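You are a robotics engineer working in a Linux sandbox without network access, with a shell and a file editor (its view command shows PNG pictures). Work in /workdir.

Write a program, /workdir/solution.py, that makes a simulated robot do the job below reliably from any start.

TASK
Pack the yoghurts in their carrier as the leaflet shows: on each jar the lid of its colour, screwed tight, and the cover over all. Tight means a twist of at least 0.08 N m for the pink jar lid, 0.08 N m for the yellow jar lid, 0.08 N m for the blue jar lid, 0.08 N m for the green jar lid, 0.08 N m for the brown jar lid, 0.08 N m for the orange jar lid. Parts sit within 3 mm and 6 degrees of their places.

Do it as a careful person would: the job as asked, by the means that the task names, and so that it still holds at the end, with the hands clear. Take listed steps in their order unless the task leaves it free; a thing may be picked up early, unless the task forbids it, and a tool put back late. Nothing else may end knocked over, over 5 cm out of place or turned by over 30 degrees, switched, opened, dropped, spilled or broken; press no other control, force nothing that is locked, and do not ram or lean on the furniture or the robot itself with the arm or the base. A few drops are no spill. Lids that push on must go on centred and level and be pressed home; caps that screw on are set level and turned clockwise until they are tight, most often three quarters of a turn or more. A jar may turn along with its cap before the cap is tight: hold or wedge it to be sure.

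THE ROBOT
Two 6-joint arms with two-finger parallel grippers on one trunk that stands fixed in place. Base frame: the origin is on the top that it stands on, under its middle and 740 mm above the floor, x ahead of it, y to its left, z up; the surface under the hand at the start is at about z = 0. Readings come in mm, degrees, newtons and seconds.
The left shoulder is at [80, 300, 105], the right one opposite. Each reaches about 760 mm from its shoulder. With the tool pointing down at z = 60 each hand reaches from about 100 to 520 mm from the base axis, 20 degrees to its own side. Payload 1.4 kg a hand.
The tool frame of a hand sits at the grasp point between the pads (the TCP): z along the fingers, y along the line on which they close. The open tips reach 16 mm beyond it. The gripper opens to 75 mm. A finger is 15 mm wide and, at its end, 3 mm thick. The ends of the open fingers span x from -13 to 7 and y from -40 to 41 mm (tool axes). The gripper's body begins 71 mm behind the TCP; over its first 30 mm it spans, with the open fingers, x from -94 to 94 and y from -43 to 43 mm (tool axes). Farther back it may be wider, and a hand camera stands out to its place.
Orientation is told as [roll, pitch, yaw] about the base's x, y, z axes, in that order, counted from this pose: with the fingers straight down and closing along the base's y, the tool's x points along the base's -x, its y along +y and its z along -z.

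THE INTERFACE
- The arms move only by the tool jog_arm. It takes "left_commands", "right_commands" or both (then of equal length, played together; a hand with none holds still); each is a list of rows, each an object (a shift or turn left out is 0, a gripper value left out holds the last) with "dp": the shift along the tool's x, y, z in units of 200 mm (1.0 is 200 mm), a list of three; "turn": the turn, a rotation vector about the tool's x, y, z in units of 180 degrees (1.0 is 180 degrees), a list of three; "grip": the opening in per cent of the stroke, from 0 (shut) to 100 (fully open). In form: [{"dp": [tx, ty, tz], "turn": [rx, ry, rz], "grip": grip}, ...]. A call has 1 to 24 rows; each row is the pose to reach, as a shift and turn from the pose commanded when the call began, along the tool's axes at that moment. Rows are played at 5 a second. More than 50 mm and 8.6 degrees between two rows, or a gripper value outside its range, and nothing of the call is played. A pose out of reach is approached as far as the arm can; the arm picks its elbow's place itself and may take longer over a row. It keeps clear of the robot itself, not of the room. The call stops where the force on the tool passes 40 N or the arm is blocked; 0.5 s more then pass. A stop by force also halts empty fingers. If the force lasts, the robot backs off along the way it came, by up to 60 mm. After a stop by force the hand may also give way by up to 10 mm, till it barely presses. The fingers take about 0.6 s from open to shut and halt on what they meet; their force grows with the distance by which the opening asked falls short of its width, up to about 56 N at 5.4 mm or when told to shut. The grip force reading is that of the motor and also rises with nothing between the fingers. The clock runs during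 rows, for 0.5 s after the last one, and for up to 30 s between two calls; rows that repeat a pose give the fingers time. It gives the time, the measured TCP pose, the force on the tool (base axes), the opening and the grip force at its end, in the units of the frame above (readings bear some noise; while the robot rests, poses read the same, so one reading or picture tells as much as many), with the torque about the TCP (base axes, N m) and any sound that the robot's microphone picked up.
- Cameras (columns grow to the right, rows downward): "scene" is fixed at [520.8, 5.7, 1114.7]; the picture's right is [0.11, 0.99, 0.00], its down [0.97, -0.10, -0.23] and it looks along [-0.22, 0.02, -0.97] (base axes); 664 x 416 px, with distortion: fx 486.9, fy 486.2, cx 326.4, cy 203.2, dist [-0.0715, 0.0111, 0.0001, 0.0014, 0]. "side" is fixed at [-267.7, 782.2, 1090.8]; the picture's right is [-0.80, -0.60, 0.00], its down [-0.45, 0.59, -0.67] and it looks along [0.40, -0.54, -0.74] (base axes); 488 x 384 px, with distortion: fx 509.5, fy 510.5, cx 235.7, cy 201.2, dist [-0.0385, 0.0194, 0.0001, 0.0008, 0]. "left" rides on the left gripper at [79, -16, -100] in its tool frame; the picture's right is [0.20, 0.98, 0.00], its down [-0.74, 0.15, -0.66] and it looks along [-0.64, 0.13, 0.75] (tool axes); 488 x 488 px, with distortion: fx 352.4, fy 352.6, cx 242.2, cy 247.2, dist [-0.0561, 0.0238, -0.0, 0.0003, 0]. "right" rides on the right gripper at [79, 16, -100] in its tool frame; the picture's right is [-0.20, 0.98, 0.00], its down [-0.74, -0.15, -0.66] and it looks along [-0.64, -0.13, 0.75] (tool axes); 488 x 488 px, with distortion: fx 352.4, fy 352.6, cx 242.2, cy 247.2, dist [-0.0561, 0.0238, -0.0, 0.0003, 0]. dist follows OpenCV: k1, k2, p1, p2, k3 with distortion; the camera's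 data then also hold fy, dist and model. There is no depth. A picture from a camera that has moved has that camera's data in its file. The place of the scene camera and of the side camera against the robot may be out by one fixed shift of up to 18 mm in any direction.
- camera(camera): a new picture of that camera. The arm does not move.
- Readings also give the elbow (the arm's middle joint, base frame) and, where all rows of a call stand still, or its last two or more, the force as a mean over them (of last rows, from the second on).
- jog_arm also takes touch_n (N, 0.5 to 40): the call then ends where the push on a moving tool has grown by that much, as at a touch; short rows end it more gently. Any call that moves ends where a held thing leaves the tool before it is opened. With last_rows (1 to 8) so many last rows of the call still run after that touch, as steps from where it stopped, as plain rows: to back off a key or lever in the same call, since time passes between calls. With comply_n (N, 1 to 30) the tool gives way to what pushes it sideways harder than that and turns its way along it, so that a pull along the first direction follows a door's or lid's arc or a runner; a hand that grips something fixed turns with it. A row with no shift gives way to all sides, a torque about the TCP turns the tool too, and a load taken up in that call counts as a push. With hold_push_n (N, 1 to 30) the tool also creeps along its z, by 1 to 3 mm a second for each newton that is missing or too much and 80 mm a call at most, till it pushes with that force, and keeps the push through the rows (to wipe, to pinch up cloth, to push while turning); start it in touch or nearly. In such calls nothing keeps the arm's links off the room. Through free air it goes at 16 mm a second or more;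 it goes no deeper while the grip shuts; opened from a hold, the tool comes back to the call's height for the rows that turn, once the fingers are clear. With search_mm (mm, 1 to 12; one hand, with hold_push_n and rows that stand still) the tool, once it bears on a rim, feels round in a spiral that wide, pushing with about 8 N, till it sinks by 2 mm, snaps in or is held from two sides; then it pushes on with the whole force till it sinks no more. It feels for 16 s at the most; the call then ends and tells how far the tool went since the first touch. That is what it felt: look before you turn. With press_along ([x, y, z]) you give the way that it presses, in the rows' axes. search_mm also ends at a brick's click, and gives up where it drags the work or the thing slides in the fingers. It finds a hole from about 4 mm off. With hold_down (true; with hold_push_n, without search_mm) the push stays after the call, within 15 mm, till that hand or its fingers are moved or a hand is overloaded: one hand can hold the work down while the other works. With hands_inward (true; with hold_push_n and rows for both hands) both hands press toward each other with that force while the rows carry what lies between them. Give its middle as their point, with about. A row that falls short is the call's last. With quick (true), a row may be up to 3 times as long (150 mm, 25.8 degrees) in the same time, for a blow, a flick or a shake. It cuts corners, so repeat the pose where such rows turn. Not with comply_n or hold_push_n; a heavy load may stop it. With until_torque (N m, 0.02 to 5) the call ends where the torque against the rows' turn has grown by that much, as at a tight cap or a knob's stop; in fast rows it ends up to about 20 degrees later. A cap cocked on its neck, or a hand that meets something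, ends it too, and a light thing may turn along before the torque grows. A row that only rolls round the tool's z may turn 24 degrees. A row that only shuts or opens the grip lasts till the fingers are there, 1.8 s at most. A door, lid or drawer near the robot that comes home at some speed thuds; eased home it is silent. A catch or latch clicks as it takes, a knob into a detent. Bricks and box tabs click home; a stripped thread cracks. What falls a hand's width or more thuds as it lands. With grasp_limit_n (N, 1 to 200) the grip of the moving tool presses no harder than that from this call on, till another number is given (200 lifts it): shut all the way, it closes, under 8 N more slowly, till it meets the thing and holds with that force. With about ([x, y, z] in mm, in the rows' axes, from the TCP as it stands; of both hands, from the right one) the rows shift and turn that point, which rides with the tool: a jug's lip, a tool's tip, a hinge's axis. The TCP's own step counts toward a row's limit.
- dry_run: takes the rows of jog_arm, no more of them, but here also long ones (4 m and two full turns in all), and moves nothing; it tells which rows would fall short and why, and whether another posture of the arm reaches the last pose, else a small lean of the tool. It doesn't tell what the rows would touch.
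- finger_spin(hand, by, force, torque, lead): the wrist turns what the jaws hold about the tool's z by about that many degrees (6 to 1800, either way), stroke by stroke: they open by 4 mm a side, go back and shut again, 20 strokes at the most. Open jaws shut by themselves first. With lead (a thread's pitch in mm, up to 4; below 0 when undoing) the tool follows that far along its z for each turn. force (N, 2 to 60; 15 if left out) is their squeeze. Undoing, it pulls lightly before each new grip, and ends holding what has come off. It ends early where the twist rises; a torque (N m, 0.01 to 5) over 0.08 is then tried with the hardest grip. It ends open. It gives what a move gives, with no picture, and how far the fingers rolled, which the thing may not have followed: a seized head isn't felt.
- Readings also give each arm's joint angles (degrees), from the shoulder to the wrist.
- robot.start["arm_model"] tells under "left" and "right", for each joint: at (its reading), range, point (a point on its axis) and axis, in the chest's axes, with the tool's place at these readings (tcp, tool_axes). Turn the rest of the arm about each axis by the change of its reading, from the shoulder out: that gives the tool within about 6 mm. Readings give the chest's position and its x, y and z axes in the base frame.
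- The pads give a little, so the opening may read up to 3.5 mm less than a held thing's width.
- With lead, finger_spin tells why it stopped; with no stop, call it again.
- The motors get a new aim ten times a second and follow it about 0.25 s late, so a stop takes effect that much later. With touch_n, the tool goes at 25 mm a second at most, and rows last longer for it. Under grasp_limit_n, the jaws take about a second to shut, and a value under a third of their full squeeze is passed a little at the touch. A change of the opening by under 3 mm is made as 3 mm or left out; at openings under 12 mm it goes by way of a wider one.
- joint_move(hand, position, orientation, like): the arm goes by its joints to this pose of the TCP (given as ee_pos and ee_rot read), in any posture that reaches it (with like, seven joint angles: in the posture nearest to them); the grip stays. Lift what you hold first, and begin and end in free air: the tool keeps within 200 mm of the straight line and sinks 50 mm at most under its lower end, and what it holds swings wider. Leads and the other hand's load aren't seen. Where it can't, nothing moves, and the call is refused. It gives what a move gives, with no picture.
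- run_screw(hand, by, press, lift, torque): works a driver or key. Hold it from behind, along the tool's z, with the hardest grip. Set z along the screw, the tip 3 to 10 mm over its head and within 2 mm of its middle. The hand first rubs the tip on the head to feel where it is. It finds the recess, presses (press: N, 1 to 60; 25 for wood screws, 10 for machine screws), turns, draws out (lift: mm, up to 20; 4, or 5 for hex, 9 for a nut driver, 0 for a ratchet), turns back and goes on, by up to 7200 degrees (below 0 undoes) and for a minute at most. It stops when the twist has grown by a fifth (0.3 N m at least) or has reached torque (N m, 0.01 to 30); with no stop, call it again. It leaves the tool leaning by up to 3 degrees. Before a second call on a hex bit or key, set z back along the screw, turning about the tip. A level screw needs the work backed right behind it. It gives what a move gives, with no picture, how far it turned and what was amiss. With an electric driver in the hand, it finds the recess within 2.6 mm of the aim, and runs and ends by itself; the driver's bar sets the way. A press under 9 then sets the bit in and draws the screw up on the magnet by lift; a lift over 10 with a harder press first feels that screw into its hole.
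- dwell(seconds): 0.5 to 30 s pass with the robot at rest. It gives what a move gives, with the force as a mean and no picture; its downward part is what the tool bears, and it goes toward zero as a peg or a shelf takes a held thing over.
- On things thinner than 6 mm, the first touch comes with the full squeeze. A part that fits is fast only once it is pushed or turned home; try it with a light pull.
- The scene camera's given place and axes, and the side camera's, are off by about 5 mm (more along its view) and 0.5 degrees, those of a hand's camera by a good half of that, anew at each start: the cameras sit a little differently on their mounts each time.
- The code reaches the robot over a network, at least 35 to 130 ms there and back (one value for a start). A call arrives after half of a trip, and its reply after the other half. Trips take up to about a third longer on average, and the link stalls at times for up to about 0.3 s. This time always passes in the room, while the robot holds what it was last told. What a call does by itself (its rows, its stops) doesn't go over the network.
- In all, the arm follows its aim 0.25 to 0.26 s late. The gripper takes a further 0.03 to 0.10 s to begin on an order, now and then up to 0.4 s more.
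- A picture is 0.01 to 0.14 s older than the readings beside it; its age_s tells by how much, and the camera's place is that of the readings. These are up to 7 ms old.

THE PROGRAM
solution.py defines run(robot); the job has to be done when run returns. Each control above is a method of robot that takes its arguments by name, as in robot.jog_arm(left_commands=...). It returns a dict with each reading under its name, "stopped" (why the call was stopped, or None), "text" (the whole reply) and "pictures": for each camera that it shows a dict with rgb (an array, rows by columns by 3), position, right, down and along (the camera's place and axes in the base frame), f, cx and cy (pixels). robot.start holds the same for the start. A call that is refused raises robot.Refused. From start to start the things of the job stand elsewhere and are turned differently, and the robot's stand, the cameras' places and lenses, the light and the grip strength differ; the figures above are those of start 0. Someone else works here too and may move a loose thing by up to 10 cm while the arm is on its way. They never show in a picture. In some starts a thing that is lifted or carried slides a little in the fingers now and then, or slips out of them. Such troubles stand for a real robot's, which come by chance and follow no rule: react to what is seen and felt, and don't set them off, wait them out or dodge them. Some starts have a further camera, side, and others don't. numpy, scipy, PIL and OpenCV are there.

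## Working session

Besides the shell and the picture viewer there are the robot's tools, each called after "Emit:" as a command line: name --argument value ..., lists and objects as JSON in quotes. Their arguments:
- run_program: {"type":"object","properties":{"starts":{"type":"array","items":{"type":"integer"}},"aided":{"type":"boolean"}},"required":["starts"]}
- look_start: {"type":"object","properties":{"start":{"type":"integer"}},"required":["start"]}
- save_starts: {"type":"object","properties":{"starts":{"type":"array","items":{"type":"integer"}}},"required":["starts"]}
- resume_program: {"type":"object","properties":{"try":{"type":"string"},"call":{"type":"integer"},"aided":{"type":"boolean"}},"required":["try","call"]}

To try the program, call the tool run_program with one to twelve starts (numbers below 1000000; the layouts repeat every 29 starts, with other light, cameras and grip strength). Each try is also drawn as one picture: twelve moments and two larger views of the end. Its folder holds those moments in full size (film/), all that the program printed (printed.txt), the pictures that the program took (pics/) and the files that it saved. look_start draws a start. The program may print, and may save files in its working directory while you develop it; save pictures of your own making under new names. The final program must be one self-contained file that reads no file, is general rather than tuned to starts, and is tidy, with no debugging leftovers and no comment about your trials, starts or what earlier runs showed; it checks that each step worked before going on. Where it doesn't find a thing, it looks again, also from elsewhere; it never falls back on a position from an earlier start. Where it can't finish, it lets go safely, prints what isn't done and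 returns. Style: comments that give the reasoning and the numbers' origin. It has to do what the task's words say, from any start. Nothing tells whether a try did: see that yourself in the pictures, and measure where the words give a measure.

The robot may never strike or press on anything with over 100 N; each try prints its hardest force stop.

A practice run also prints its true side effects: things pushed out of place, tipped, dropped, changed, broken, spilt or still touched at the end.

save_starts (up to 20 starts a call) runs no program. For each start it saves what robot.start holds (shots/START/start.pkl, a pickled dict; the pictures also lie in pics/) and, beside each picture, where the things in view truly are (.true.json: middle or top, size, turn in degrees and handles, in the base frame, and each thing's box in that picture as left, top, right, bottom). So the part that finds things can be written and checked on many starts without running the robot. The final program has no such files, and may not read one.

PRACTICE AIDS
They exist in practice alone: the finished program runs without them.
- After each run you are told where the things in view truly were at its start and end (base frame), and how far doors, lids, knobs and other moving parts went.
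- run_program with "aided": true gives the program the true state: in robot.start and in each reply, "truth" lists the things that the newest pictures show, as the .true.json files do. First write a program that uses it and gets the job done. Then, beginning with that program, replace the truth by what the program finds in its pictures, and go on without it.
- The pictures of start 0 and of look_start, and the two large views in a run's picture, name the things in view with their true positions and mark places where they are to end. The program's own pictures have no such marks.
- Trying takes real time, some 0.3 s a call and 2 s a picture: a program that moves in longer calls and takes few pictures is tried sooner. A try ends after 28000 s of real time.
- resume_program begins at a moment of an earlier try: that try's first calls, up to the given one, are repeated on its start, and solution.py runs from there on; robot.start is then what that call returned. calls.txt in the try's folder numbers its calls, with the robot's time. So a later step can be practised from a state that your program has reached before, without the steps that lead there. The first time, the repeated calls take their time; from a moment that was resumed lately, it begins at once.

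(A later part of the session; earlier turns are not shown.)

```bash
cd /workdir && cat src/50_pots.py; awk 'length>120{print FILENAME": "FNR": "length}' src/*.py
```

```text
# ---------------------------------------------------------------- seeing lids and jars
# A lid is seen by its colour. The glass of a jar hardly shows, so a jar is seen by its label band. Both are a loop
# round their z axis, the lid's closed by two faces.

BAND_Z = 5.2                                    # the band's middle lies this far above the jar's


def matt(cosine):
    """1 where a lid's flat face shows its colour, 0 where it is seen at such a slant that it only gleams."""
    return np.clip((abs(cosine) - .25) / .15, 0, 1)


class Loop:
    def __init__(self, half, corner, half_height, closed):
        self.half_height = half_height
        flat, arc = 2 * (half - corner), np.pi / 2 * corner
        quarter, gone = combinations(range(4), (np.arange(14) + .5) / 14 * (flat + arc))
        self.normals = rot(2, 90 * quarter + np.degrees(np.maximum(gone - flat, 0) / corner))[..., 0]
        sides = rot(2, 90 * quarter)
        self.ring = flat / 2 * sides[..., 0] + (np.minimum(gone, flat) - flat / 2)[:, None] * sides[..., 1]
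        self.ring += corner * self.normals
        # The skin: points, and their normals made as long as the area that each stands for. The rows miss the text.
        area = (flat + arc) / 7 * half_height / 2
        skin = [(self.ring[k % 2::2] + z * half_height * UP, area * self.normals[k % 2::2])
                for k, z in enumerate((-.8, -.4, .4, .8))]
        for end in (UP, -UP) if closed else ():
            skin.append((half * sunflower(50) + half_height * end, np.tile(np.pi * half ** 2 / 50 * end, (50, 1))))
        self.points, self.areas = (np.concatenate(part) for part in zip(*skin))

    def overlap(self, poses, view, colour):
        """For each pose the area (mm2) that would show in the view, and how much of that has the colour."""
        way = unit(carry(inv(poses), view.at[None, :3, 3]) - self.points)
        pixels = view.project(carry(poses, self.points))
        shown = np.maximum((way * self.areas).sum(-1), 0) * sample(view.free, pixels)
        shown *= np.where(self.areas[:, 2] == 0, 1, matt(way[..., 2]))
        return shown.sum(-1), (shown * sample(view.colour(colour), pixels)).sum(-1)

    def rim(self, end, at, view, least):
        """The part of the upper (end 1) or lower rim where the side faces the camera."""
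        ring = self.ring + end * self.half_height * UP
        keep = facing(at, view, ring, self.normals) > least
        return ring[keep], np.cross(self.normals[keep], UP), np.tile(-end * UP, (keep.sum(), 1))

    def flanks(self, at, view):
        """The two lines at which the side turns away from the camera."""
        side = facing(at, view, self.ring, self.normals)
        k = np.flatnonzero((side > 0) != (np.roll(side, 1) > 0))
        k = np.repeat(k - (abs(side[k - 1]) < abs(side[k])), 4)
        heights = np.resize([-.75, -.45, .45, .75], len(k)) * self.half_height
        return self.ring[k] + np.outer(heights, UP), np.tile(UP, (len(k), 1)), -self.normals[k]


def sunflower(count):
    """Points spread evenly over the unit disc."""
    k = np.arange(count) + .5
    return rot(2, 137.5 * k)[..., 0] * np.sqrt(k / count)[:, None]


LID, BAND = Loop(23.7, 23.7, 7.7, True), Loop(25., 10., 10.4, False)      # as fitted to pictures
LOOPS = {'lid': LID, 'jar': BAND}
SIDES = {'lid': Loop(23.75, 23.75, 7.9, False), 'jar': BAND}                # for held things; a lid's face may gleam


def loop_outline(kind, colour, held=False):
    def band(at, view):
        return [Edges(*part, view.colour(colour), .06, sharp=True)
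                for part in (BAND.rim(1, at, view, .2), BAND.rim(-1, at, view, .2), BAND.flanks(at, view))]

    def lid(at, view):
        """The ribbed side mirrors what is round it, so it is the flat face that counts most. Close by, in the hand,
        the flanks tell the distance."""
        loop, cosine = (SIDES if held else LOOPS)['lid'], facing(at, view, np.zeros(3), UP)[0]
        end, image = np.copysign(1, cosine), view.colour(colour)
        ring = loop.ring + end * loop.half_height * UP
        far = facing(at, view, ring, loop.normals) <= .1
        face = image if matt(cosine) > .7 else view.free
        if held:
            face = view.likeness(view.project(carry(at, ring * (.4, .4, 1))))
        return [Edges(ring[far], np.cross(loop.normals[far], UP), -loop.normals[far], face, .06, sharp=True),
                Edges(*loop.rim(end, at, view, .1), image, .06, sharp=True),
                Edges(*loop.rim(-end, at, view, .1), image, .06, .5, sharp=True),
                Edges(*loop.flanks(at, view), image, .06, .7 if held else .5, sharp=not held)]

    return lid if kind == 'lid' else band


def colour_round(places, view, colour):
    """The area (mm2) of this colour that shows within 42 mm of each place, and the share of that disc in sight."""
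    way = unit(places - view.at[:3, 3])
    across = unit(np.cross(way, view.at[:3, 0]))
    disc = 42 * sunflower(160)
    pixels = view.project(places[:, None] + disc[:, :1] * across[:, None] + disc[:, 1:2] * np.cross(way, across)[:, None])
    free = sample(view.free, pixels)
    return np.pi * 42 ** 2 * (free * sample(view.colour(colour), pixels)).mean(1), free.mean(1)


def patches(view, colour):
    """The rays through the middles of the patches of a colour that are large enough for a lid or a band."""
    mask = cv2.morphologyEx((view.colour(colour) * view.free > .5).astype(np.uint8), cv2.MORPH_OPEN, np.ones((3, 3)))
    _, _, stats, middles = cv2.connectedComponentsWithStats(mask)
    if len(middles) < 2:
        return np.zeros((0, 3))
    distance = norm(view.on_level(middles[1:], 30) - view.at[:3, 3])
    large = (stats[1:, cv2.CC_STAT_AREA] * (distance / view.focal[0]) ** 2 > 130) & (distance < 650)
    return unit(view.rays(middles[1:]))[large]


def sharpness(view, places):
    return np.minimum(1, 300 / norm(places - view.at[:3, 3])) ** 2


def colour_places(views, colour, room, known):
    """Yields places on the table where the views show this colour, the most agreed on first.

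    Each patch is put at the height at which most other views have a patch too. That weeds out the leaflets'
    pictures. Patches in line with a yielded place, or with one of the known things (which may grow), are spent."""
    found = [(k, ray) for k, view in enumerate(views) for ray in patches(view, colour) if ray[2] < -.2]
    if not found:
        return
    owner, rays = (np.array(part) for part in zip(*found))
    eyes, z = np.array([views[k].at[:3, 3] for k in owner]), np.arange(10., 200, 10)
    places = eyes[:, None] + rays[:, None] * ((z - eyes[:, 2:]) / rays[:, 2:])[..., None]
    votes = np.tile(-abs(z - 35) / 400, (len(rays), 1))
    for k, view in enumerate(views):
        off_ray = norm(np.cross(places[:, :, None] - view.at[:3, 3], rays[owner == k])).min(-1, initial=1e3)
        hit = np.exp(-.5 * (off_ray / 14) ** 2)
        votes += sharpness(view, places[:, 3:4]) * (hit - .3 * (1 - hit) * sample(view.free, view.project(places)))
    places, votes = places[np.arange(len(rays)), votes.argmax(1)], votes.max(1)
    votes[~room.on_table(places) | (places[:, 2] > 115)] = 0
    for _ in range(5):
        for thing in known():
            votes[norm(np.cross(thing.at[:3, 3] - eyes, rays)) < 38] = 0
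        if votes.max() <= .1:
            return
        place = places[np.argmax(votes)]
        yield place
        votes[norm(np.cross(place - eyes, rays)) < 28] = 0


def agreement(kind, colour, at, views):
    """How well a loop at this pose and the colour near it cover each other, from 0 to 1, and the area (mm2) that
    this rests on."""
    both = either = 0
    for view in views:
        shown, coloured = LOOPS[kind].overlap(at, view, colour)
        weight = sharpness(view, at[:3, 3])
        both += 2 * weight * coloured
        either += weight * (shown + colour_round(at[None, :3, 3], view, colour)[0][0])
    return both / max(either, 1), either / 2


def search_loop(kind, colour, place, views):
    """The loop's pose near a place, by breeding poses: those that cover most colour and least else live on."""
    random = np.random.default_rng(0)

    def jiggled(poses, mm, degrees):
        turns = Rotation.from_rotvec(random.normal(0, degrees, (len(poses), 3)), degrees=True).as_matrix()
        return poses @ pose(turns, random.normal(0, mm, (len(poses), 3)))

    poses = np.r_[jiggled(np.tile(pose(p=place), (150, 1, 1)), 7, 10) @ turn(2, random.uniform(0, 90, 150)),
                  jiggled(np.tile(pose(p=place), (450 if kind == 'jar' else 50, 1, 1)), 7, 90)]
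    for size in 1, .8, .6, .5, .4, .3, .2, .15:
        gain = 0
        for view in views:
            shown, coloured = LOOPS[kind].overlap(poses, view, colour)
            nearer = norm(place - view.at[:3, 3]) / norm(poses[:, :3, 3] - view.at[:3, 3])
            gain += sharpness(view, place) * nearer ** 2 * (coloured - .5 * shown)
        best = poses[np.argsort(-gain)[:int(6 + 24 * size)]]
        poses = np.r_[best, jiggled(np.resize(best, (180, 4, 4)), 5 * size, 14 * size)]
    return best[0]


def best_views(views, place, colour, count=6):
    """The views that show a place best, the very best last."""
    worth = []
    for view in views:
        area, share = colour_round(place[None], view, colour)
        worth.append(share[0] ** 2 * np.clip(area[0] / 600, .2, 1) * (300 / norm(place - view.at[:3, 3])) ** 2)
    return [views[k] for k in np.argsort(worth)[-count:] if worth[k] > .03]


YOGHURT_TINTS = {'pink': (.18, .06), 'yellow': (.05, -.27), 'blue': (.04, .15),
                 'green': (-.04, -.23), 'brown': (.2, -.18), 'orange': (.17, -.25)}


def mouth_up(colour, band, views):
    """How much more the pictures look as if the jar's mouth lay along the band's +z than along its -z.

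    On one side of the band there is yoghurt. On the other there is the neck, whose glass makes things greener."""
    body = np.array(combinations((-18, -6, 6, 18), (-18, -6, 6, 18), (-20, -26, -32, -36))).T
    neck = 12 * sunflower(20) + 28 * UP
    evidence = 0
    for view, end in itertools.product(views, (1, -1)):
        pixels = view.project(carry(band, np.r_[body, neck] * end))
        counts = sample(view.free, pixels) * (1 - sample(view.colour(colour), pixels))
        tints = sample(view.tint, pixels)
        unlike = np.minimum(norm(tints - YOGHURT_TINTS[colour]), .2)
        unlike[len(body):] = np.clip(tints[len(body):].sum(1) / 2, -.15, .05)
        evidence -= end * np.average(unlike, weights=counts + 1e-6) * sharpness(view, band[:3, 3])
    return evidence / len(views)


def fit_lid(colour, guess, views):
    """An outline alone leaves a lid's tilt open, so the fit starts from several and the best supported one wins."""
    place = pose(p=guess[:3, 3])
    starts = [place, guess] + [place @ turn(2, way) @ turn(0, 22) for way in range(0, 360, 60)]
    fits = [snap(at, views, loop_outline('lid', colour), (4, 3, 2, 1, 1)) for at in starts]
    at, support = max(fits, key=lambda fit: 2 * fit[1][:, 0].sum() - fit[1][:, 1].sum())
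    return (at if at[2, 2] > 0 else at @ turn(0, 180)), support


def fit_jar(colour, band, views):
    """The jar's pose from a guess at its band's, with the mouth taken to be the higher end."""
    band, support = snap(band, views, loop_outline('jar', colour), (4, 3, 2, 1, 1))
    at = band @ shift(z=-BAND_Z)
    return (at if at[2, 2] > 0 else upended(at)), support


def upended(at):
    """The other pose of a jar that has its band in the same place."""
    return at @ shift(z=2 * BAND_Z) @ turn(0, 180)


def loop_pose(thing, at):
    return at @ shift(z=BAND_Z) if thing.kind == 'jar' else at


def merit(thing, at, support, views):
    """From 0 to 1; true fits reach 0.4 to 0.9, and a lid's shape on a jar or a jar's on a lid mostly under 0.3."""
    cover, area = agreement(thing.kind, thing.colour, loop_pose(thing, at), views)
    on_steps, seen = support.sum(0)
    return cover * on_steps / (seen + 15) * area / (area + 150) * (-5 < at[2, 3] < 140)


def find_pot(thing, place, views):
    """The merit and the pose of a lid or jar near a place. Where glare misleads the search, its last pose helps."""
    chosen, fits = best_views(views, place, thing.colour), [(0, None)]
    guesses = [search_loop(thing.kind, thing.colour, place, chosen)] if chosen else []
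    for guess in guesses + ([] if thing.at is None else [loop_pose(thing, thing.at)]):
        chosen = best_views(views, guess[:3, 3], thing.colour)
        if agreement(thing.kind, thing.colour, guess, chosen)[0] >= .45:
            at, support = (fit_lid if thing.kind == 'lid' else fit_jar)(thing.colour, guess, chosen)
            fits.append((merit(thing, at, support, chosen), at))
    return max(fits, key=lambda fit: fit[0])


def outline_of(thing, held=False):
    """The outline of a lid, a jar or the cover, in the thing's own frame."""
    if thing.kind == 'cover':
        return cover_outline
    outline = loop_outline(thing.kind, thing.colour, held)
    return lambda at, view: moved_edges(outline, at, loop_pose(thing, pose()), view)


def moved_edges(outline, at, within, view):
    """The edges of a shape that sits within another one."""
    parts = outline(at @ within, view)
    for edges in parts:
        edges.points = carry(within, edges.points)
        edges.along, edges.inward = edges.along @ within[:3, :3].T, edges.inward @ within[:3, :3].T
    return parts


def refit(thing, at, views, prior=None, prisms=(), reaches=(8, 6, 5, 4, 3, 2, 1, 1), held=False):
    """Refines a pose that is nearly right. Also gives the share of the outline that the last view bears out."""
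    at, support = snap(at, views, outline_of(thing, held), reaches, prior, prisms)
    return at, support[-1, 0] / (support[-1, 1] + 6)
src/20_room.py: 110: 121
src/20_room.py: 134: 121
src/20_room.py: 265: 124
src/30_arm.py: 221: 122
src/30_arm.py: 223: 121
src/50_pots.py: 94: 122
src/60_plan.py: 92: 121
src/60_plan.py: 206: 126
src/70_look.py: 23: 128
src/75_track.py: 154: 122
```

```bash
cd /workdir && ls && wc -l src/*.py && awk 'length>120{print FILENAME": "FNR": "$0}' src/*.py
```

```text
__pycache__
a1.py
a10.py
a11.py
a12.py
a13.py
a14.py
a15.py
a16.py
a17.py
a18.py
a19.py
a2.py
a20.py
a21.py
a22.py
a23.py
a24.py
a3.py
a4.py
a5.py
a6.py
a7.py
a8.py
a9.py
b1.py
b10.py
b11.py
b12.py
b13.py
b14.py
b15.py
b16.py
b17.py
b18.py
b19.py
b2.py
b20.py
b21.py
b22.py
b23.py
b24.py
b25.py
b26.py
b27.py
b28.py
b29.py
b3.py
b30.py
b31.py
b32.py
b33.py
b34.py
b35.py
b36.py
b37.py
b4.py
b5.py
b6.py
b7.py
b8.py
b9.py
boards.pkl
build.sh
c1.py
c10.py
c11.py
c12.py
c2.py
c3.py
c4.py
c5.py
c6.py
c7.py
c8.py
c9.py
cal.pkl
col.pkl
cov.pkl
cov2.pkl
dev
dl.py
dryrows.pkl
e1.py
e2.py
e3.py
e4.py
ed.py
exp
h2.pkl
held13.pkl
heldset.py
hl.py
jars.pkl
jl.py
lib0.py
m200.png
m201.png
m202.png
m203.png
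m204.png
m205.png
m206.png
m207.png
m208.png
m209.png
m210.png
m211.png
m212.png
m213.png
m214.png
m215.png
m216.png
m217.png
m218.png
m219.png
m220.png
m221.png
m222.png
m223.png
m224.png
m225.png
m226.png
m227.png
m228.png
m229.png
m230.png
m231.png
m232.png
m233.png
m234.png
m235.png
m236.png
m237.png
m238.png
m239.png
mkcov.py
mkh2.py
mkheld.py
mkjars.py
mkposes.py
mkresume.py
mkroutes.py
mock.py
mont.py
mos
mos.py
o1.txt
o2.txt
pics
poses.pkl
routes.pkl
runs
shots
solution.py
src
src_v1
src_v2
start0
t1.py
t10.py
t11.py
t12.py
t13.py
t14.py
t15.py
t16.py
t2.py
t3.py
t4.py
t5.py
t6.py
t6b.py
t7.py
t8.py
t9.py
v
    12 src/00_head.py
   130 src/10_geometry.py
   312 src/20_room.py
   242 src/30_arm.py
   282 src/40_view.py
   141 src/45_carrier.py
   269 src/50_pots.py
   153 src/55_table.py
   251 src/60_plan.py
   172 src/70_look.py
   295 src/75_track.py
   436 src/80_pack.py
  2695 total
src/20_room.py: 110: BALLS = {'jar': ball_grid(16, (-12, 12), (-12, 12), (-24, 0, 22)), 'lid': ball_grid(10, (-12, 0, 12), (-12, 0, 12), [0]),
src/20_room.py: 134:         """Marks it for a fresh look and a fresh try. If two such looks found it where it was, it is just hard to see."""
src/20_room.py: 265: DETOURS = np.array([[10, 0, 0, 0, 0, 0], [0, 7, -9, 2, 0, 0], [0, -2, -2, 3, 0, 0], [0, 0, 0, 4, 0, 0]])    # aside, out, up
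src/30_arm.py: 221:         """Takes the settled tool slowly through poses close by. Rocked by as much as they stick, the joints don't lag."""
src/30_arm.py: 223:         rows = np.stack([np.interp(np.arange(1, 25), np.linspace(0, 22, len(corners)), joint) for joint in corners.T], 1)
src/50_pots.py: 94:     pixels = view.project(places[:, None] + disc[:, :1] * across[:, None] + disc[:, 1:2] * np.cross(way, across)[:, None])
src/60_plan.py: 92:     """How awkward each tool pose is, with the stations (so far up, so far back) on the way to it; inf if it won't do."""
src/60_plan.py: 206:         return [(costs[k, grasp, turned], self.room.arms[k], turn(2, PERIODS[self.thing.kind] * turned) @ grasps.poses[grasp])
src/70_look.py: 23:         blockers = [prism for other in self.arms for prism in (other.trunk(other.q) if other is arm else other.prisms(other.q))]
src/75_track.py: 154:                 gone = shown > 450 and coloured < .2 * shown and not hidden(view, carry(at, loop.ring[::4]), prisms).any()
```

```bash
cd /workdir && cat src/00_head.py src/10_geometry.py src/20_room.py
```

```text
"""Packs six yoghurt jars into their carrier as the leaflet shows, screws each one's lid on and puts the cover over all.

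The arms are soft and truly stand some millimetres and degrees off their readings, and the fixed cameras are too
coarse for pockets with a millimetre of play. So the program goes by the hand cameras alone:

1. It calibrates both arms on the carrier, and looks the table over for the jars, the lids and the cover.
2. For each thing it plans a grasp from which the thing can be packed, if need be by way of stops on the table.
3. It looks again just before it grasps, sees how the thing sits in the fingers, and lines it up with its seat from
   a picture that shows both.
4. It checks each step by the opening, the height reached, the torque or a picture. After a setback it backs off,
   looks for whatever is in doubt, and plans anew.
"""
import collections
import itertools
import re

import cv2
import numpy as np
from scipy.optimize import least_squares
from scipy.spatial.transform import Rotation


# ---------------------------------------------------------------- geometry
# Lengths are mm and angles degrees throughout. A pose is a 4 x 4 matrix; most helpers also take stacks of them.

def rot(axis, degrees):
    angle = np.radians(np.asarray(degrees, float))
    i, j = (axis + 1) % 3, (axis + 2) % 3
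    R = np.zeros(angle.shape + (3, 3))
    R[..., axis, axis] = 1
    R[..., i, i] = R[..., j, j] = np.cos(angle)
    R[..., j, i] = np.sin(angle)
    R[..., i, j] = -np.sin(angle)
    return R


def pose(R=np.eye(3), p=(0, 0, 0)):
    R, p = np.asarray(R, float), np.asarray(p, float)
    M = np.zeros(np.broadcast_shapes(R.shape[:-2], p.shape[:-1]) + (4, 4))
    M[..., :3, :3], M[..., :3, 3], M[..., 3, 3] = R, p, 1
    return M


def shift(x=0, y=0, z=0):
    return pose(p=np.stack(np.broadcast_arrays(x, y, z), -1))


def turn(axis, degrees):
    return pose(rot(axis, degrees))


def inv(M):
    R = np.swapaxes(M[..., :3, :3], -1, -2)
    return pose(R, -(R @ M[..., :3, 3:])[..., 0])


def carry(M, points):
    """The points (n x 3) as the pose, or each of a stack of poses, places them."""
    return points @ np.swapaxes(M[..., :3, :3], -1, -2) + M[..., None, :3, 3]


def twist(x):
    """The pose of a shift x[:3] and a rotation vector x[3:]."""
    return pose(Rotation.from_rotvec(np.array(x[3:6]), degrees=True).as_matrix(), x[:3])


def untwist(M):
    return np.r_[M[:3, 3], Rotation.from_matrix(M[:3, :3]).as_rotvec(degrees=True)]


def norm(v):
    return np.linalg.norm(v, axis=-1)


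def unit(v):
    return v / np.maximum(norm(v)[..., None], 1e-9)


def angle_between(a, b):
    return np.degrees(np.arccos(np.clip((unit(a) * unit(b)).sum(-1), -1, 1)))


def tilt(M):
    return np.degrees(np.arccos(np.clip(M[..., 2, 2], -1, 1)))


def heading(M):
    return np.degrees(np.arctan2(M[..., 1, 0] - M[..., 0, 1], M[..., 0, 0] + M[..., 1, 1]))


def wrap(degrees, period):
    return (degrees + period / 2) % period - period / 2


def combinations(*values):
    """One flat array for each list of values, together running through all their combinations."""
    return [a.ravel() for a in np.meshgrid(*values, indexing='ij')]


# ---------------------------------------------------------------- the arms' kinematics
# Link lengths and ranges are those of robot.start["arm_model"]. The six joints are: base yaw, shoulder, elbow,
# wrist pitch, wrist yaw and roll.

DOWN = np.diag([-1., 1., -1.])                  # the tool's axes at roll = pitch = yaw = 0
UPPER_ARM, FOREARM, FOREARM_BEND, WRIST = 264., 252.25, 13.76, 74.
WRIST_TO_TCP = np.array([44., 0., 166.3])
JOINT_MIN = np.array([-148., -88., 2., -88., -88., -118.])
JOINT_MAX = np.array([148., 118., 175., 88., 88., 118.])


def skeleton(base, q):
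    """The tool's pose, the shoulder, elbow and two wrist points, and the wrist's forward axis."""
    q = np.asarray(q, float)
    yaw = rot(2, q[..., 0])
    shoulder = base + 20 * yaw[..., 0]
    elbow = shoulder + UPPER_ARM * (yaw @ rot(1, q[..., 1]))[..., 2]
    wrist = elbow + FOREARM * (yaw @ rot(1, q[..., 1] + q[..., 2] - FOREARM_BEND))[..., 2]
    pitched = yaw @ rot(1, q[..., 1] + q[..., 2] + q[..., 3] - 180)
    hub = wrist - WRIST * pitched[..., 2]
    R = pitched @ rot(0, q[..., 4]) @ rot(2, q[..., 5]) @ DOWN
    return pose(R, hub + R @ WRIST_TO_TCP), shoulder, elbow, wrist, hub, pitched[..., 0]


def forward(base, q):
    return skeleton(base, q)[0]


def inverse(base, M):
    """The joint angles, elbow up, for a tool pose; NaN where it is too far. Ranges are not checked."""
    hub = M[..., :3, 3] - M[..., :3, :3] @ WRIST_TO_TCP - base
    yaw = np.degrees(np.arctan2(hub[..., 1], hub[..., 0]))
    N = rot(2, -yaw) @ M[..., :3, :3] @ DOWN
    pitch = np.arctan2(N[..., 0, 2], N[..., 2, 2])
    lean = np.degrees(-np.arcsin(np.clip(N[..., 1, 2], -1, 1)))
    roll = np.degrees(np.arctan2(N[..., 1, 0], N[..., 1, 1]))
    out = np.hypot(hub[..., 0], hub[..., 1]) - 20 + WRIST * np.sin(pitch)
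    up = hub[..., 2] + WRIST * np.cos(pitch)
    cosine = (out ** 2 + up ** 2 - UPPER_ARM ** 2 - FOREARM ** 2) / (2 * UPPER_ARM * FOREARM)
    bend = np.arccos(np.where(abs(cosine) <= 1, cosine, np.nan))
    shoulder = np.degrees(np.arctan2(out, up) - np.arctan2(FOREARM * np.sin(bend), UPPER_ARM + FOREARM * np.cos(bend)))
    elbow = np.degrees(bend) + FOREARM_BEND
    return np.stack([yaw, shoulder, elbow, np.degrees(pitch) + 180 - shoulder - elbow, lean, roll], -1)


# ---------------------------------------------------------------- shapes and clearances

class Prism:
    """A box whose upright edges are rounded: jars, lids, carrier, cover and arm links all have this form."""

    def __init__(self, at, half, radius=0.):
        self.at, self.half, self.radius = at, np.asarray(half, float), radius

    def distance(self, points):
        local = abs((points - self.at[:3, 3]) @ self.at[:3, :3]) - self.half
        x, y, z = local[..., 0] + self.radius, local[..., 1] + self.radius, local[..., 2]
        across = np.hypot(np.maximum(x, 0), np.maximum(y, 0)) + np.minimum(np.maximum(x, y), 0) - self.radius
        return np.hypot(np.maximum(across, 0), np.maximum(z, 0)) + np.minimum(np.maximum(across, z), 0)

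    def bounds(self):
        reach = abs(self.at[:3, :3]) @ (self.half - [self.radius, self.radius, 0])
        reach += self.radius * np.hypot(self.at[:3, 0], self.at[:3, 1])
        return self.at[:3, 3] - reach, self.at[:3, 3] + reach


def block(low, high):
    low, high = np.asarray(low, float), np.asarray(high, float)
    return Prism(pose(p=(low + high) / 2), (high - low) / 2)


def rod(a, b, radius):
    z = unit(b - a)
    x = unit(np.cross(z, np.eye(3)[np.argmin(abs(z))]))
    return Prism(pose(np.c_[x, np.cross(z, x), z], (a + b) / 2), (radius, radius, norm(b - a) / 2 + radius), radius)


AMPLE = 30.                                     # a gap wider than this is of no further interest


def gaps(balls, prisms):
    """The gap between each ball (x, y, z, radius) and the nearest prism."""
    flat = balls.reshape(-1, 4)
    x, y, z, radius = np.ascontiguousarray(flat.T)
    reach, gap = radius + AMPLE, np.full(len(flat), AMPLE)
    under = z - reach
    for prism in prisms:
        low, high = prism.bounds()
        near = np.flatnonzero(under < high[2])
        for values, axis in (y, 1), (x, 0), (z, 2):
            v, r = values[near], reach[near]
            near = near[(v + r > low[axis]) & (v - r < high[axis])]
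        gap[near] = np.minimum(gap[near], prism.distance(flat[near, :3]) - radius[near])
    return gap.reshape(balls.shape[:-1])


# A finger's cross sections in the tool frame, measured in hand-camera pictures: z, least x, thickness. The other
# edge runs straight at x = 7.
FINGER = np.array([[16, -4, 2.5], [14, -5, 3], [0, -18, 8], [-22, -36, 14.5], [-42, -55, 19.5], [-58, -88, 26]])
FINGER_EDGE = 7.
FULL_OPENING = 75.


def hand_balls(side, opening):
    """Balls that cover the hand, in the tool frame. The first ten are the finger tips."""
    balls = []
    for z, count in (14, 2), (6, 3), (-5, 3), (-19, 3), (-35, 4), (-53, 4):
        least, thickness = (np.interp(-z, -FINGER[:, 0], FINGER[:, k]) for k in (1, 2))
        r = max(thickness / 2, 2)
        balls += [(x, sign * (opening / 2 + r), z, r)
                  for x in np.linspace(least + r, FINGER_EDGE - r, count) for sign in (-1, 1)]
    balls += [(x, y, -83, 16) for x in (-81, -56, -31, -5) for y in (-30, 0, 30)]         # the fingers' rail
    balls += [(-44, 0, z, 34) for z in (-115, -150, -185)]                                # gripper and roll motors
    balls += [(95, -18 * side, -113, 20), (60, -12 * side, -122, 14), (20, -6 * side, -122, 14)]    # camera, stalk
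    return np.array(balls, float)


TIPS = slice(0, 10)


def place_balls(M, balls):
    centres = carry(M, balls[:, :3])
    return np.concatenate([centres, np.broadcast_to(balls[:, 3:], centres.shape[:-1] + (1,))], -1)


def link_balls(base, q):
    """Balls that cover the arm from the elbow's bracket to the wrist motors, with some millimetres to spare."""
    _, _, elbow, wrist, hub, ahead = skeleton(base, q)
    centres = [hub + 45 * ahead, hub + 80 * ahead] + [elbow + t * (wrist - elbow) for t in (0, .25, .5, .75, 1)]
    centres, radii = np.stack(centres, -2), np.c_[[36., 36, 84, 62, 54, 48, 48]]
    return np.concatenate([centres, np.broadcast_to(radii, centres.shape[:-1] + (1,))], -1)


# The things of the job, as measured in pictures. Each pose lies in the middle of the thing's bounding box, with z up
# when it stands upright.
JAR_HALF = np.array([25., 25., 37.5])
LID_RADIUS, LID_HALF = 24., 8.
CARRIER_HALF = np.array([118., 82., 18.])
COVER_HALF = np.array([116., 80., 44.])
BOARD_HALF = np.array([170., 400., 6.])
TABLE_WIDTH, WALL_GAP = 916., 10.               # the table's left edge is open, and the wall runs along its right one
COVER_BODY, COVER_BAR = Prism(shift(z=-11), (115.8, 79.8, 33)), Prism(shift(z=34), (29.6, 8.2, 10))
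SHAPES = {'jar': [Prism(shift(z=-7.5), (25, 25, 30), 8), Prism(shift(z=29), (21, 21, 8.5), 21)],
          'lid': [Prism(pose(), (LID_RADIUS, LID_RADIUS, LID_HALF), LID_RADIUS)],
          'carrier': [Prism(pose(), CARRIER_HALF)], 'cover': [COVER_BODY, COVER_BAR]}
PERIODS = {'jar': 90, 'lid': 15, 'carrier': 180, 'cover': 180}      # turns after which each is alike; any, for a lid


def ball_grid(radius, *values):
    centres = np.array(combinations(*values), float).T
    return np.c_[centres, np.full(len(centres), radius)]


BALLS = {'jar': ball_grid(16, (-12, 12), (-12, 12), (-24, 0, 22)), 'lid': ball_grid(10, (-12, 0, 12), (-12, 0, 12), [0]),
         'cover': np.r_[ball_grid(12, np.linspace(-106, 106, 9), (-70, 70), [-34]),
                        ball_grid(12, (-106, 106), (-42, -14, 14, 42), [-34]),
                        ball_grid(12, (-106, 0, 106), (-70, 0, 70), [12])]}


class Thing:
    def __init__(self, kind, colour=None):
        self.kind, self.colour = kind, colour
        self.name = f'{colour} {kind}' if colour else kind
        self.at = None                          # its pose, while that is known and no hand holds it
        self.seat = None                        # its pose in the carrier's frame, once it is packed
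        self.turned, self.tight = 0., False     # for a lid on its jar
        self.doubted, self.doubts = False, 0
        self.evidence = 0.                      # how sure it is that a jar's mouth is at its +z end
        self.misses = 0                         # how often it has failed to go in since it was taken
        self.losses = 0                         # how often the whole table was searched for it in vain
        self.tried = []                         # the arms and tool poses with which taking it has failed

    @property
    def done(self):
        return self.tight if self.kind == 'lid' else self.seat is not None

    def doubt(self):
        """Marks it for a fresh look and a fresh try. If two such looks found it where it was, it is just hard to see."""
        if self.doubts < 2:
            self.doubted, self.doubts, self.tried = True, self.doubts + 1, []

    def prisms(self, at=None, less=0.):
        at = self.at if at is None else at
        return [Prism(at @ part.at, part.half - less, max(part.radius - less, 0)) for part in SHAPES[self.kind]]

    def alike(self, at, before):
        """Of the poses in which the thing looks as at the first, the one turned most like the second."""
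        angle = heading(inv(at) @ before)
        return at @ turn(2, angle if self.kind == 'lid' else angle - wrap(angle, PERIODS[self.kind]))

    def side_held(self, grip):
        """The normal of the side that is most like the closing line; grip is the thing's pose in the tool frame."""
        normal = unit(grip[1, :3] * (1, 1, 0))
        return normal if self.kind == 'lid' else np.sign(normal) * (np.arange(3) == np.argmax(abs(normal)))

    def askew(self, grip):
        return angle_between(self.side_held(grip), grip[1, :3])

    def squared(self, grip):
        """The nearest pose in the hand in which the pads lie flat on the thing's sides."""
        axis = unit(np.cross(self.side_held(grip), grip[1, :3]))
        return shift(y=-grip[1, 3]) @ grip @ twist(np.r_[0, 0, 0, self.askew(grip) * axis])


class Room:
    """What the arms must keep clear of."""

    def __init__(self):
        self.things, self.arms = [], []
        self.board = None
        self.right_edge = -430.                 # until they are seen, these are taken to be rather near
        self.leaflets = [shift(540, y) for y in (-230, 230)]

    def floors(self):
        if self.board is None:
            return [block((-500, -900, -300), (1200, 900, 2 * BOARD_HALF[2]))]
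        return [block((-500, -900, -300), (1200, 900, 0)), Prism(self.board, BOARD_HALF)]

    def floor_under(self, places):
        """The floor's height under each place, and how far it is from there to the board's rim."""
        inside = (BOARD_HALF[:2] - abs(carry(inv(self.board), places)[:, :2])).min(1)
        return 2 * BOARD_HALF[2] * (inside > 0), abs(inside)

    def fixtures(self):
        """The leaflets that lean back by 30 degrees, the wall on the right, the shelf over the leaflets with its two
        side panels, and on the left a higher table with a fruit bowl and a chair, as measured in pictures. Behind
        the table, where the elbow swings out and no hand camera looks, the wall gets a wider berth."""
        leaflets = [Prism(foot @ turn(1, 30) @ shift(100, 0, 150), (100, 260, 250)) for foot in self.leaflets]
        front = min(foot[0, 3] for foot in self.leaflets)
        wall, left = self.right_edge - WALL_GAP, self.right_edge + TABLE_WIDTH
        return leaflets + [block((-900, -1200, -400), (1200, wall, 1500)),
                           block((-900, -1200, -400), (-150, wall + 36, 1500)),
                           block((front - 10, -900, 370), (1200, 900, 900)),
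                           block((front + 10, -900, 0), (1200, wall + 46, 400)),
                           block((front + 10, left - 35, 0), (1200, 900, 400)),
                           block((-900, left + 5, 0), (200, 1500, 50)),
                           block((-900, left + 115, 0), (60, 1500, 1500)),
                           block((60, left + 255, 0), (1200, 1500, 1500))]

    def on_table(self, places):
        """Which places lie over the table and far enough from the wall and the leaflets to be a thing's middle."""
        free = gaps(np.c_[places, places[:, 2] / 5], self.fixtures()) > 6
        return free & (places[:, 0] > -60) & (places[:, 1] < 520)

    def obstacles(self, arm, ignore=(), now=False):
        """The camera mast on the base's axis, the things, and the other arm as it is now or when it has made way.
        The robot refuses to bring its hands close to each other, so an idle hand gets a wide berth."""
        prisms = [Prism(shift(0, 0, 30), (50, 50, 30), 50), block((-300, -35, 0), (35, 35, 1500))]
        prisms += [p for thing in self.things if thing.at is not None and thing not in ignore for p in thing.prisms()]
        for other in self.arms:
            for q in [] if other is arm else [other.q] if now else other.idle_postures():
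                prisms += other.prisms(q, 0 if other.has_cover else 20)
                prisms += other.load_prisms(q) if other.held not in ignore else []
        return prisms

    def hazard(self, places):
        """How bad each place is for losing a load: it could bounce off a loose thing, or roll off the open edge."""
        risk = crowding(self.right_edge + TABLE_WIDTH - places[..., 1], 260)
        for thing in self.things:
            if thing.at is not None and thing.seat is None and thing.kind in ('jar', 'lid'):
                risk += crowding(norm(places[..., :2] - thing.at[:2, 3]), 120 if thing.kind == 'jar' else 70)
        return risk

    def clearance(self, arm, q, opening, load=None, ignore=(), grasping=False, now=False):
        """The narrowest gap round the arm and its load at each row of joint angles; negative if out of range.

        When grasping, the tips have to come close to the floor, and may even brush it."""
        q = np.asarray(q, float)
        flat = q.reshape(-1, 6)
        result = np.full(len(flat), -AMPLE)
        hand = hand_balls(arm.side, opening)
        balls = hand if load is None else np.r_[hand, load]
        obstacles, allowed = self.fixtures() + self.obstacles(arm, ignore, now), np.flatnonzero(arm.slack(flat) > 0)
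        for part in np.array_split(allowed, 1 + len(allowed) // 4000) if len(allowed) else ():
            tool, shoulder, elbow = skeleton(arm.base, flat[part])[:3]
            placed = place_balls(tool, balls)
            floor = gaps(placed, self.floors())
            if grasping:
                floor[:, TIPS] = 2.5 * (floor[:, TIPS] + 3.2)
            upper = unit(elbow - shoulder)[:, None]
            offset = placed[..., :3] - shoulder[:, None]
            along = np.clip((offset * upper).sum(-1, keepdims=True), 0, UPPER_ARM)
            own = norm(offset - along * upper) - placed[..., 3] - np.interp(along[..., 0], (0, 60), (52, 42))
            gap = np.minimum(np.minimum(floor, own), gaps(placed, obstacles + arm.pedestal())).min(1)
            result[part] = np.minimum(gap, gaps(link_balls(arm.base, flat[part]), obstacles + self.floors()).min(1))
        return result.reshape(q.shape[:-1])


def crowding(gap, wanted):
    """A cost that grows as a gap gets narrower than wanted."""
    return np.maximum(1 - gap / wanted, 0) ** 2


SAFE_HEIGHT = 104.                              # just over whatever may stand on the board unseen


def altitude(arm, q, load=None):
    """The height of the lowest part of the hand and its load."""
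    balls = hand_balls(arm.side, FULL_OPENING)
    balls = balls if load is None else np.r_[balls, load]
    return (arm.forward(q)[..., 2, :] @ np.c_[balls[:, :3], np.ones(len(balls))].T - balls[:, 3]).min(-1)


def raised(q, degrees):
    """Leaning the upper arm back lifts the hand and tips it outward."""
    return q + np.outer(degrees, [0, -1, 0, .5, 0, 0])


DETOURS = np.array([[10, 0, 0, 0, 0, 0], [0, 7, -9, 2, 0, 0], [0, -2, -2, 3, 0, 0], [0, 0, 0, 4, 0, 0]])    # aside, out, up


def route(room, arm, goal, opening):
    """Corners of a path in joint space from where the arm is to the goal, or None.

    The arm sags and swings by up to a centimetre, so the path keeps that far from everything, except near an end
    that is itself closer."""
    start, load = arm.clamp(arm.q), arm.load()
    ends = room.clearance(arm, np.array([start, goal]), opening, load, now=True)

    def costs(paths):
        lengths = norm(np.diff(paths, axis=1) * [8, 7, 6, 4, 3, 2])          # about the mm that each degree sweeps
        steps = np.linspace(0, 1, int(np.clip(lengths.max() / 22, 4, 36)))
        q = (paths[:, :-1, None] + steps[:, None] * np.diff(paths, axis=1)[:, :, None]).reshape(len(paths), -1, 6)
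        gone = ((np.cumsum(lengths, 1) - lengths)[..., None] + steps * lengths[..., None]).reshape(len(paths), -1)
        total = lengths.sum(1)
        needed = np.minimum(12, np.minimum(ends[0] - 3 + .1 * gone, ends[1] - 3 + .1 * (total[:, None] - gone)))
        gap = room.clearance(arm, q, opening, load, now=True)
        over = altitude(arm, q, load) - SAFE_HEIGHT - 10
        risk = 3 * crowding(gap, 25) + np.clip(-over / 8, 0, 5)
        if arm.held:                            # a load goes no higher than it has to, and over free ground
            risk += np.maximum(over, 0) / 40 + 6 * room.hazard((arm.forward(q) @ arm.grip)[..., :3, 3])
        cost = total + (risk * np.repeat(lengths, len(steps), 1)).sum(1) / len(steps)
        return np.where((gap >= needed).all(1), cost, np.inf)

    def cheapest(corners):
        paths = np.concatenate([np.tile(start, (len(corners), 1, 1)), arm.clamp(corners),
                                np.tile(goal, (len(corners), 1, 1))], 1)
        cost = costs(paths)
        return paths[np.argmin(cost)] if np.isfinite(cost.min()) else None

    first, second = combinations([0, 5, 10, 17, 26], [0, 5, 10, 17, 26])
    corners = np.stack([raised(start, first), raised(goal, second)], 1)
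    random = np.random.default_rng(int(10 * arm.link.readings['time']))
    for spread in 0, 1, 1, 1, 2, 2, 2, 3, 3, 3:
        if spread:                              # round the mast, the base has to turn before or after the rest
            mix = random.uniform(0, [1, .5, .5, .5, .5, .5], (60, 2, 6)) ** 2
            corners = np.stack([start, goal]) + mix * np.stack([goal - start, start - goal])
            corners += spread * random.normal([0, -6, -7, 5, 0, 0], [5, 6, 10, 8, 8, 12], (60, 2, 6))
        path = cheapest(corners)
        if path is not None:
            break
    for spread in (1, 1, .5, .5) if path is not None and arm.held and abs(goal - start).max() > 15 else ():
        changes = random.normal(0, spread, (50, 2, 4)) @ DETOURS
        better = cheapest(path[1:3] + np.r_[np.zeros((1, 2, 6)), changes])
        path = path if better is None else better
    return path
```

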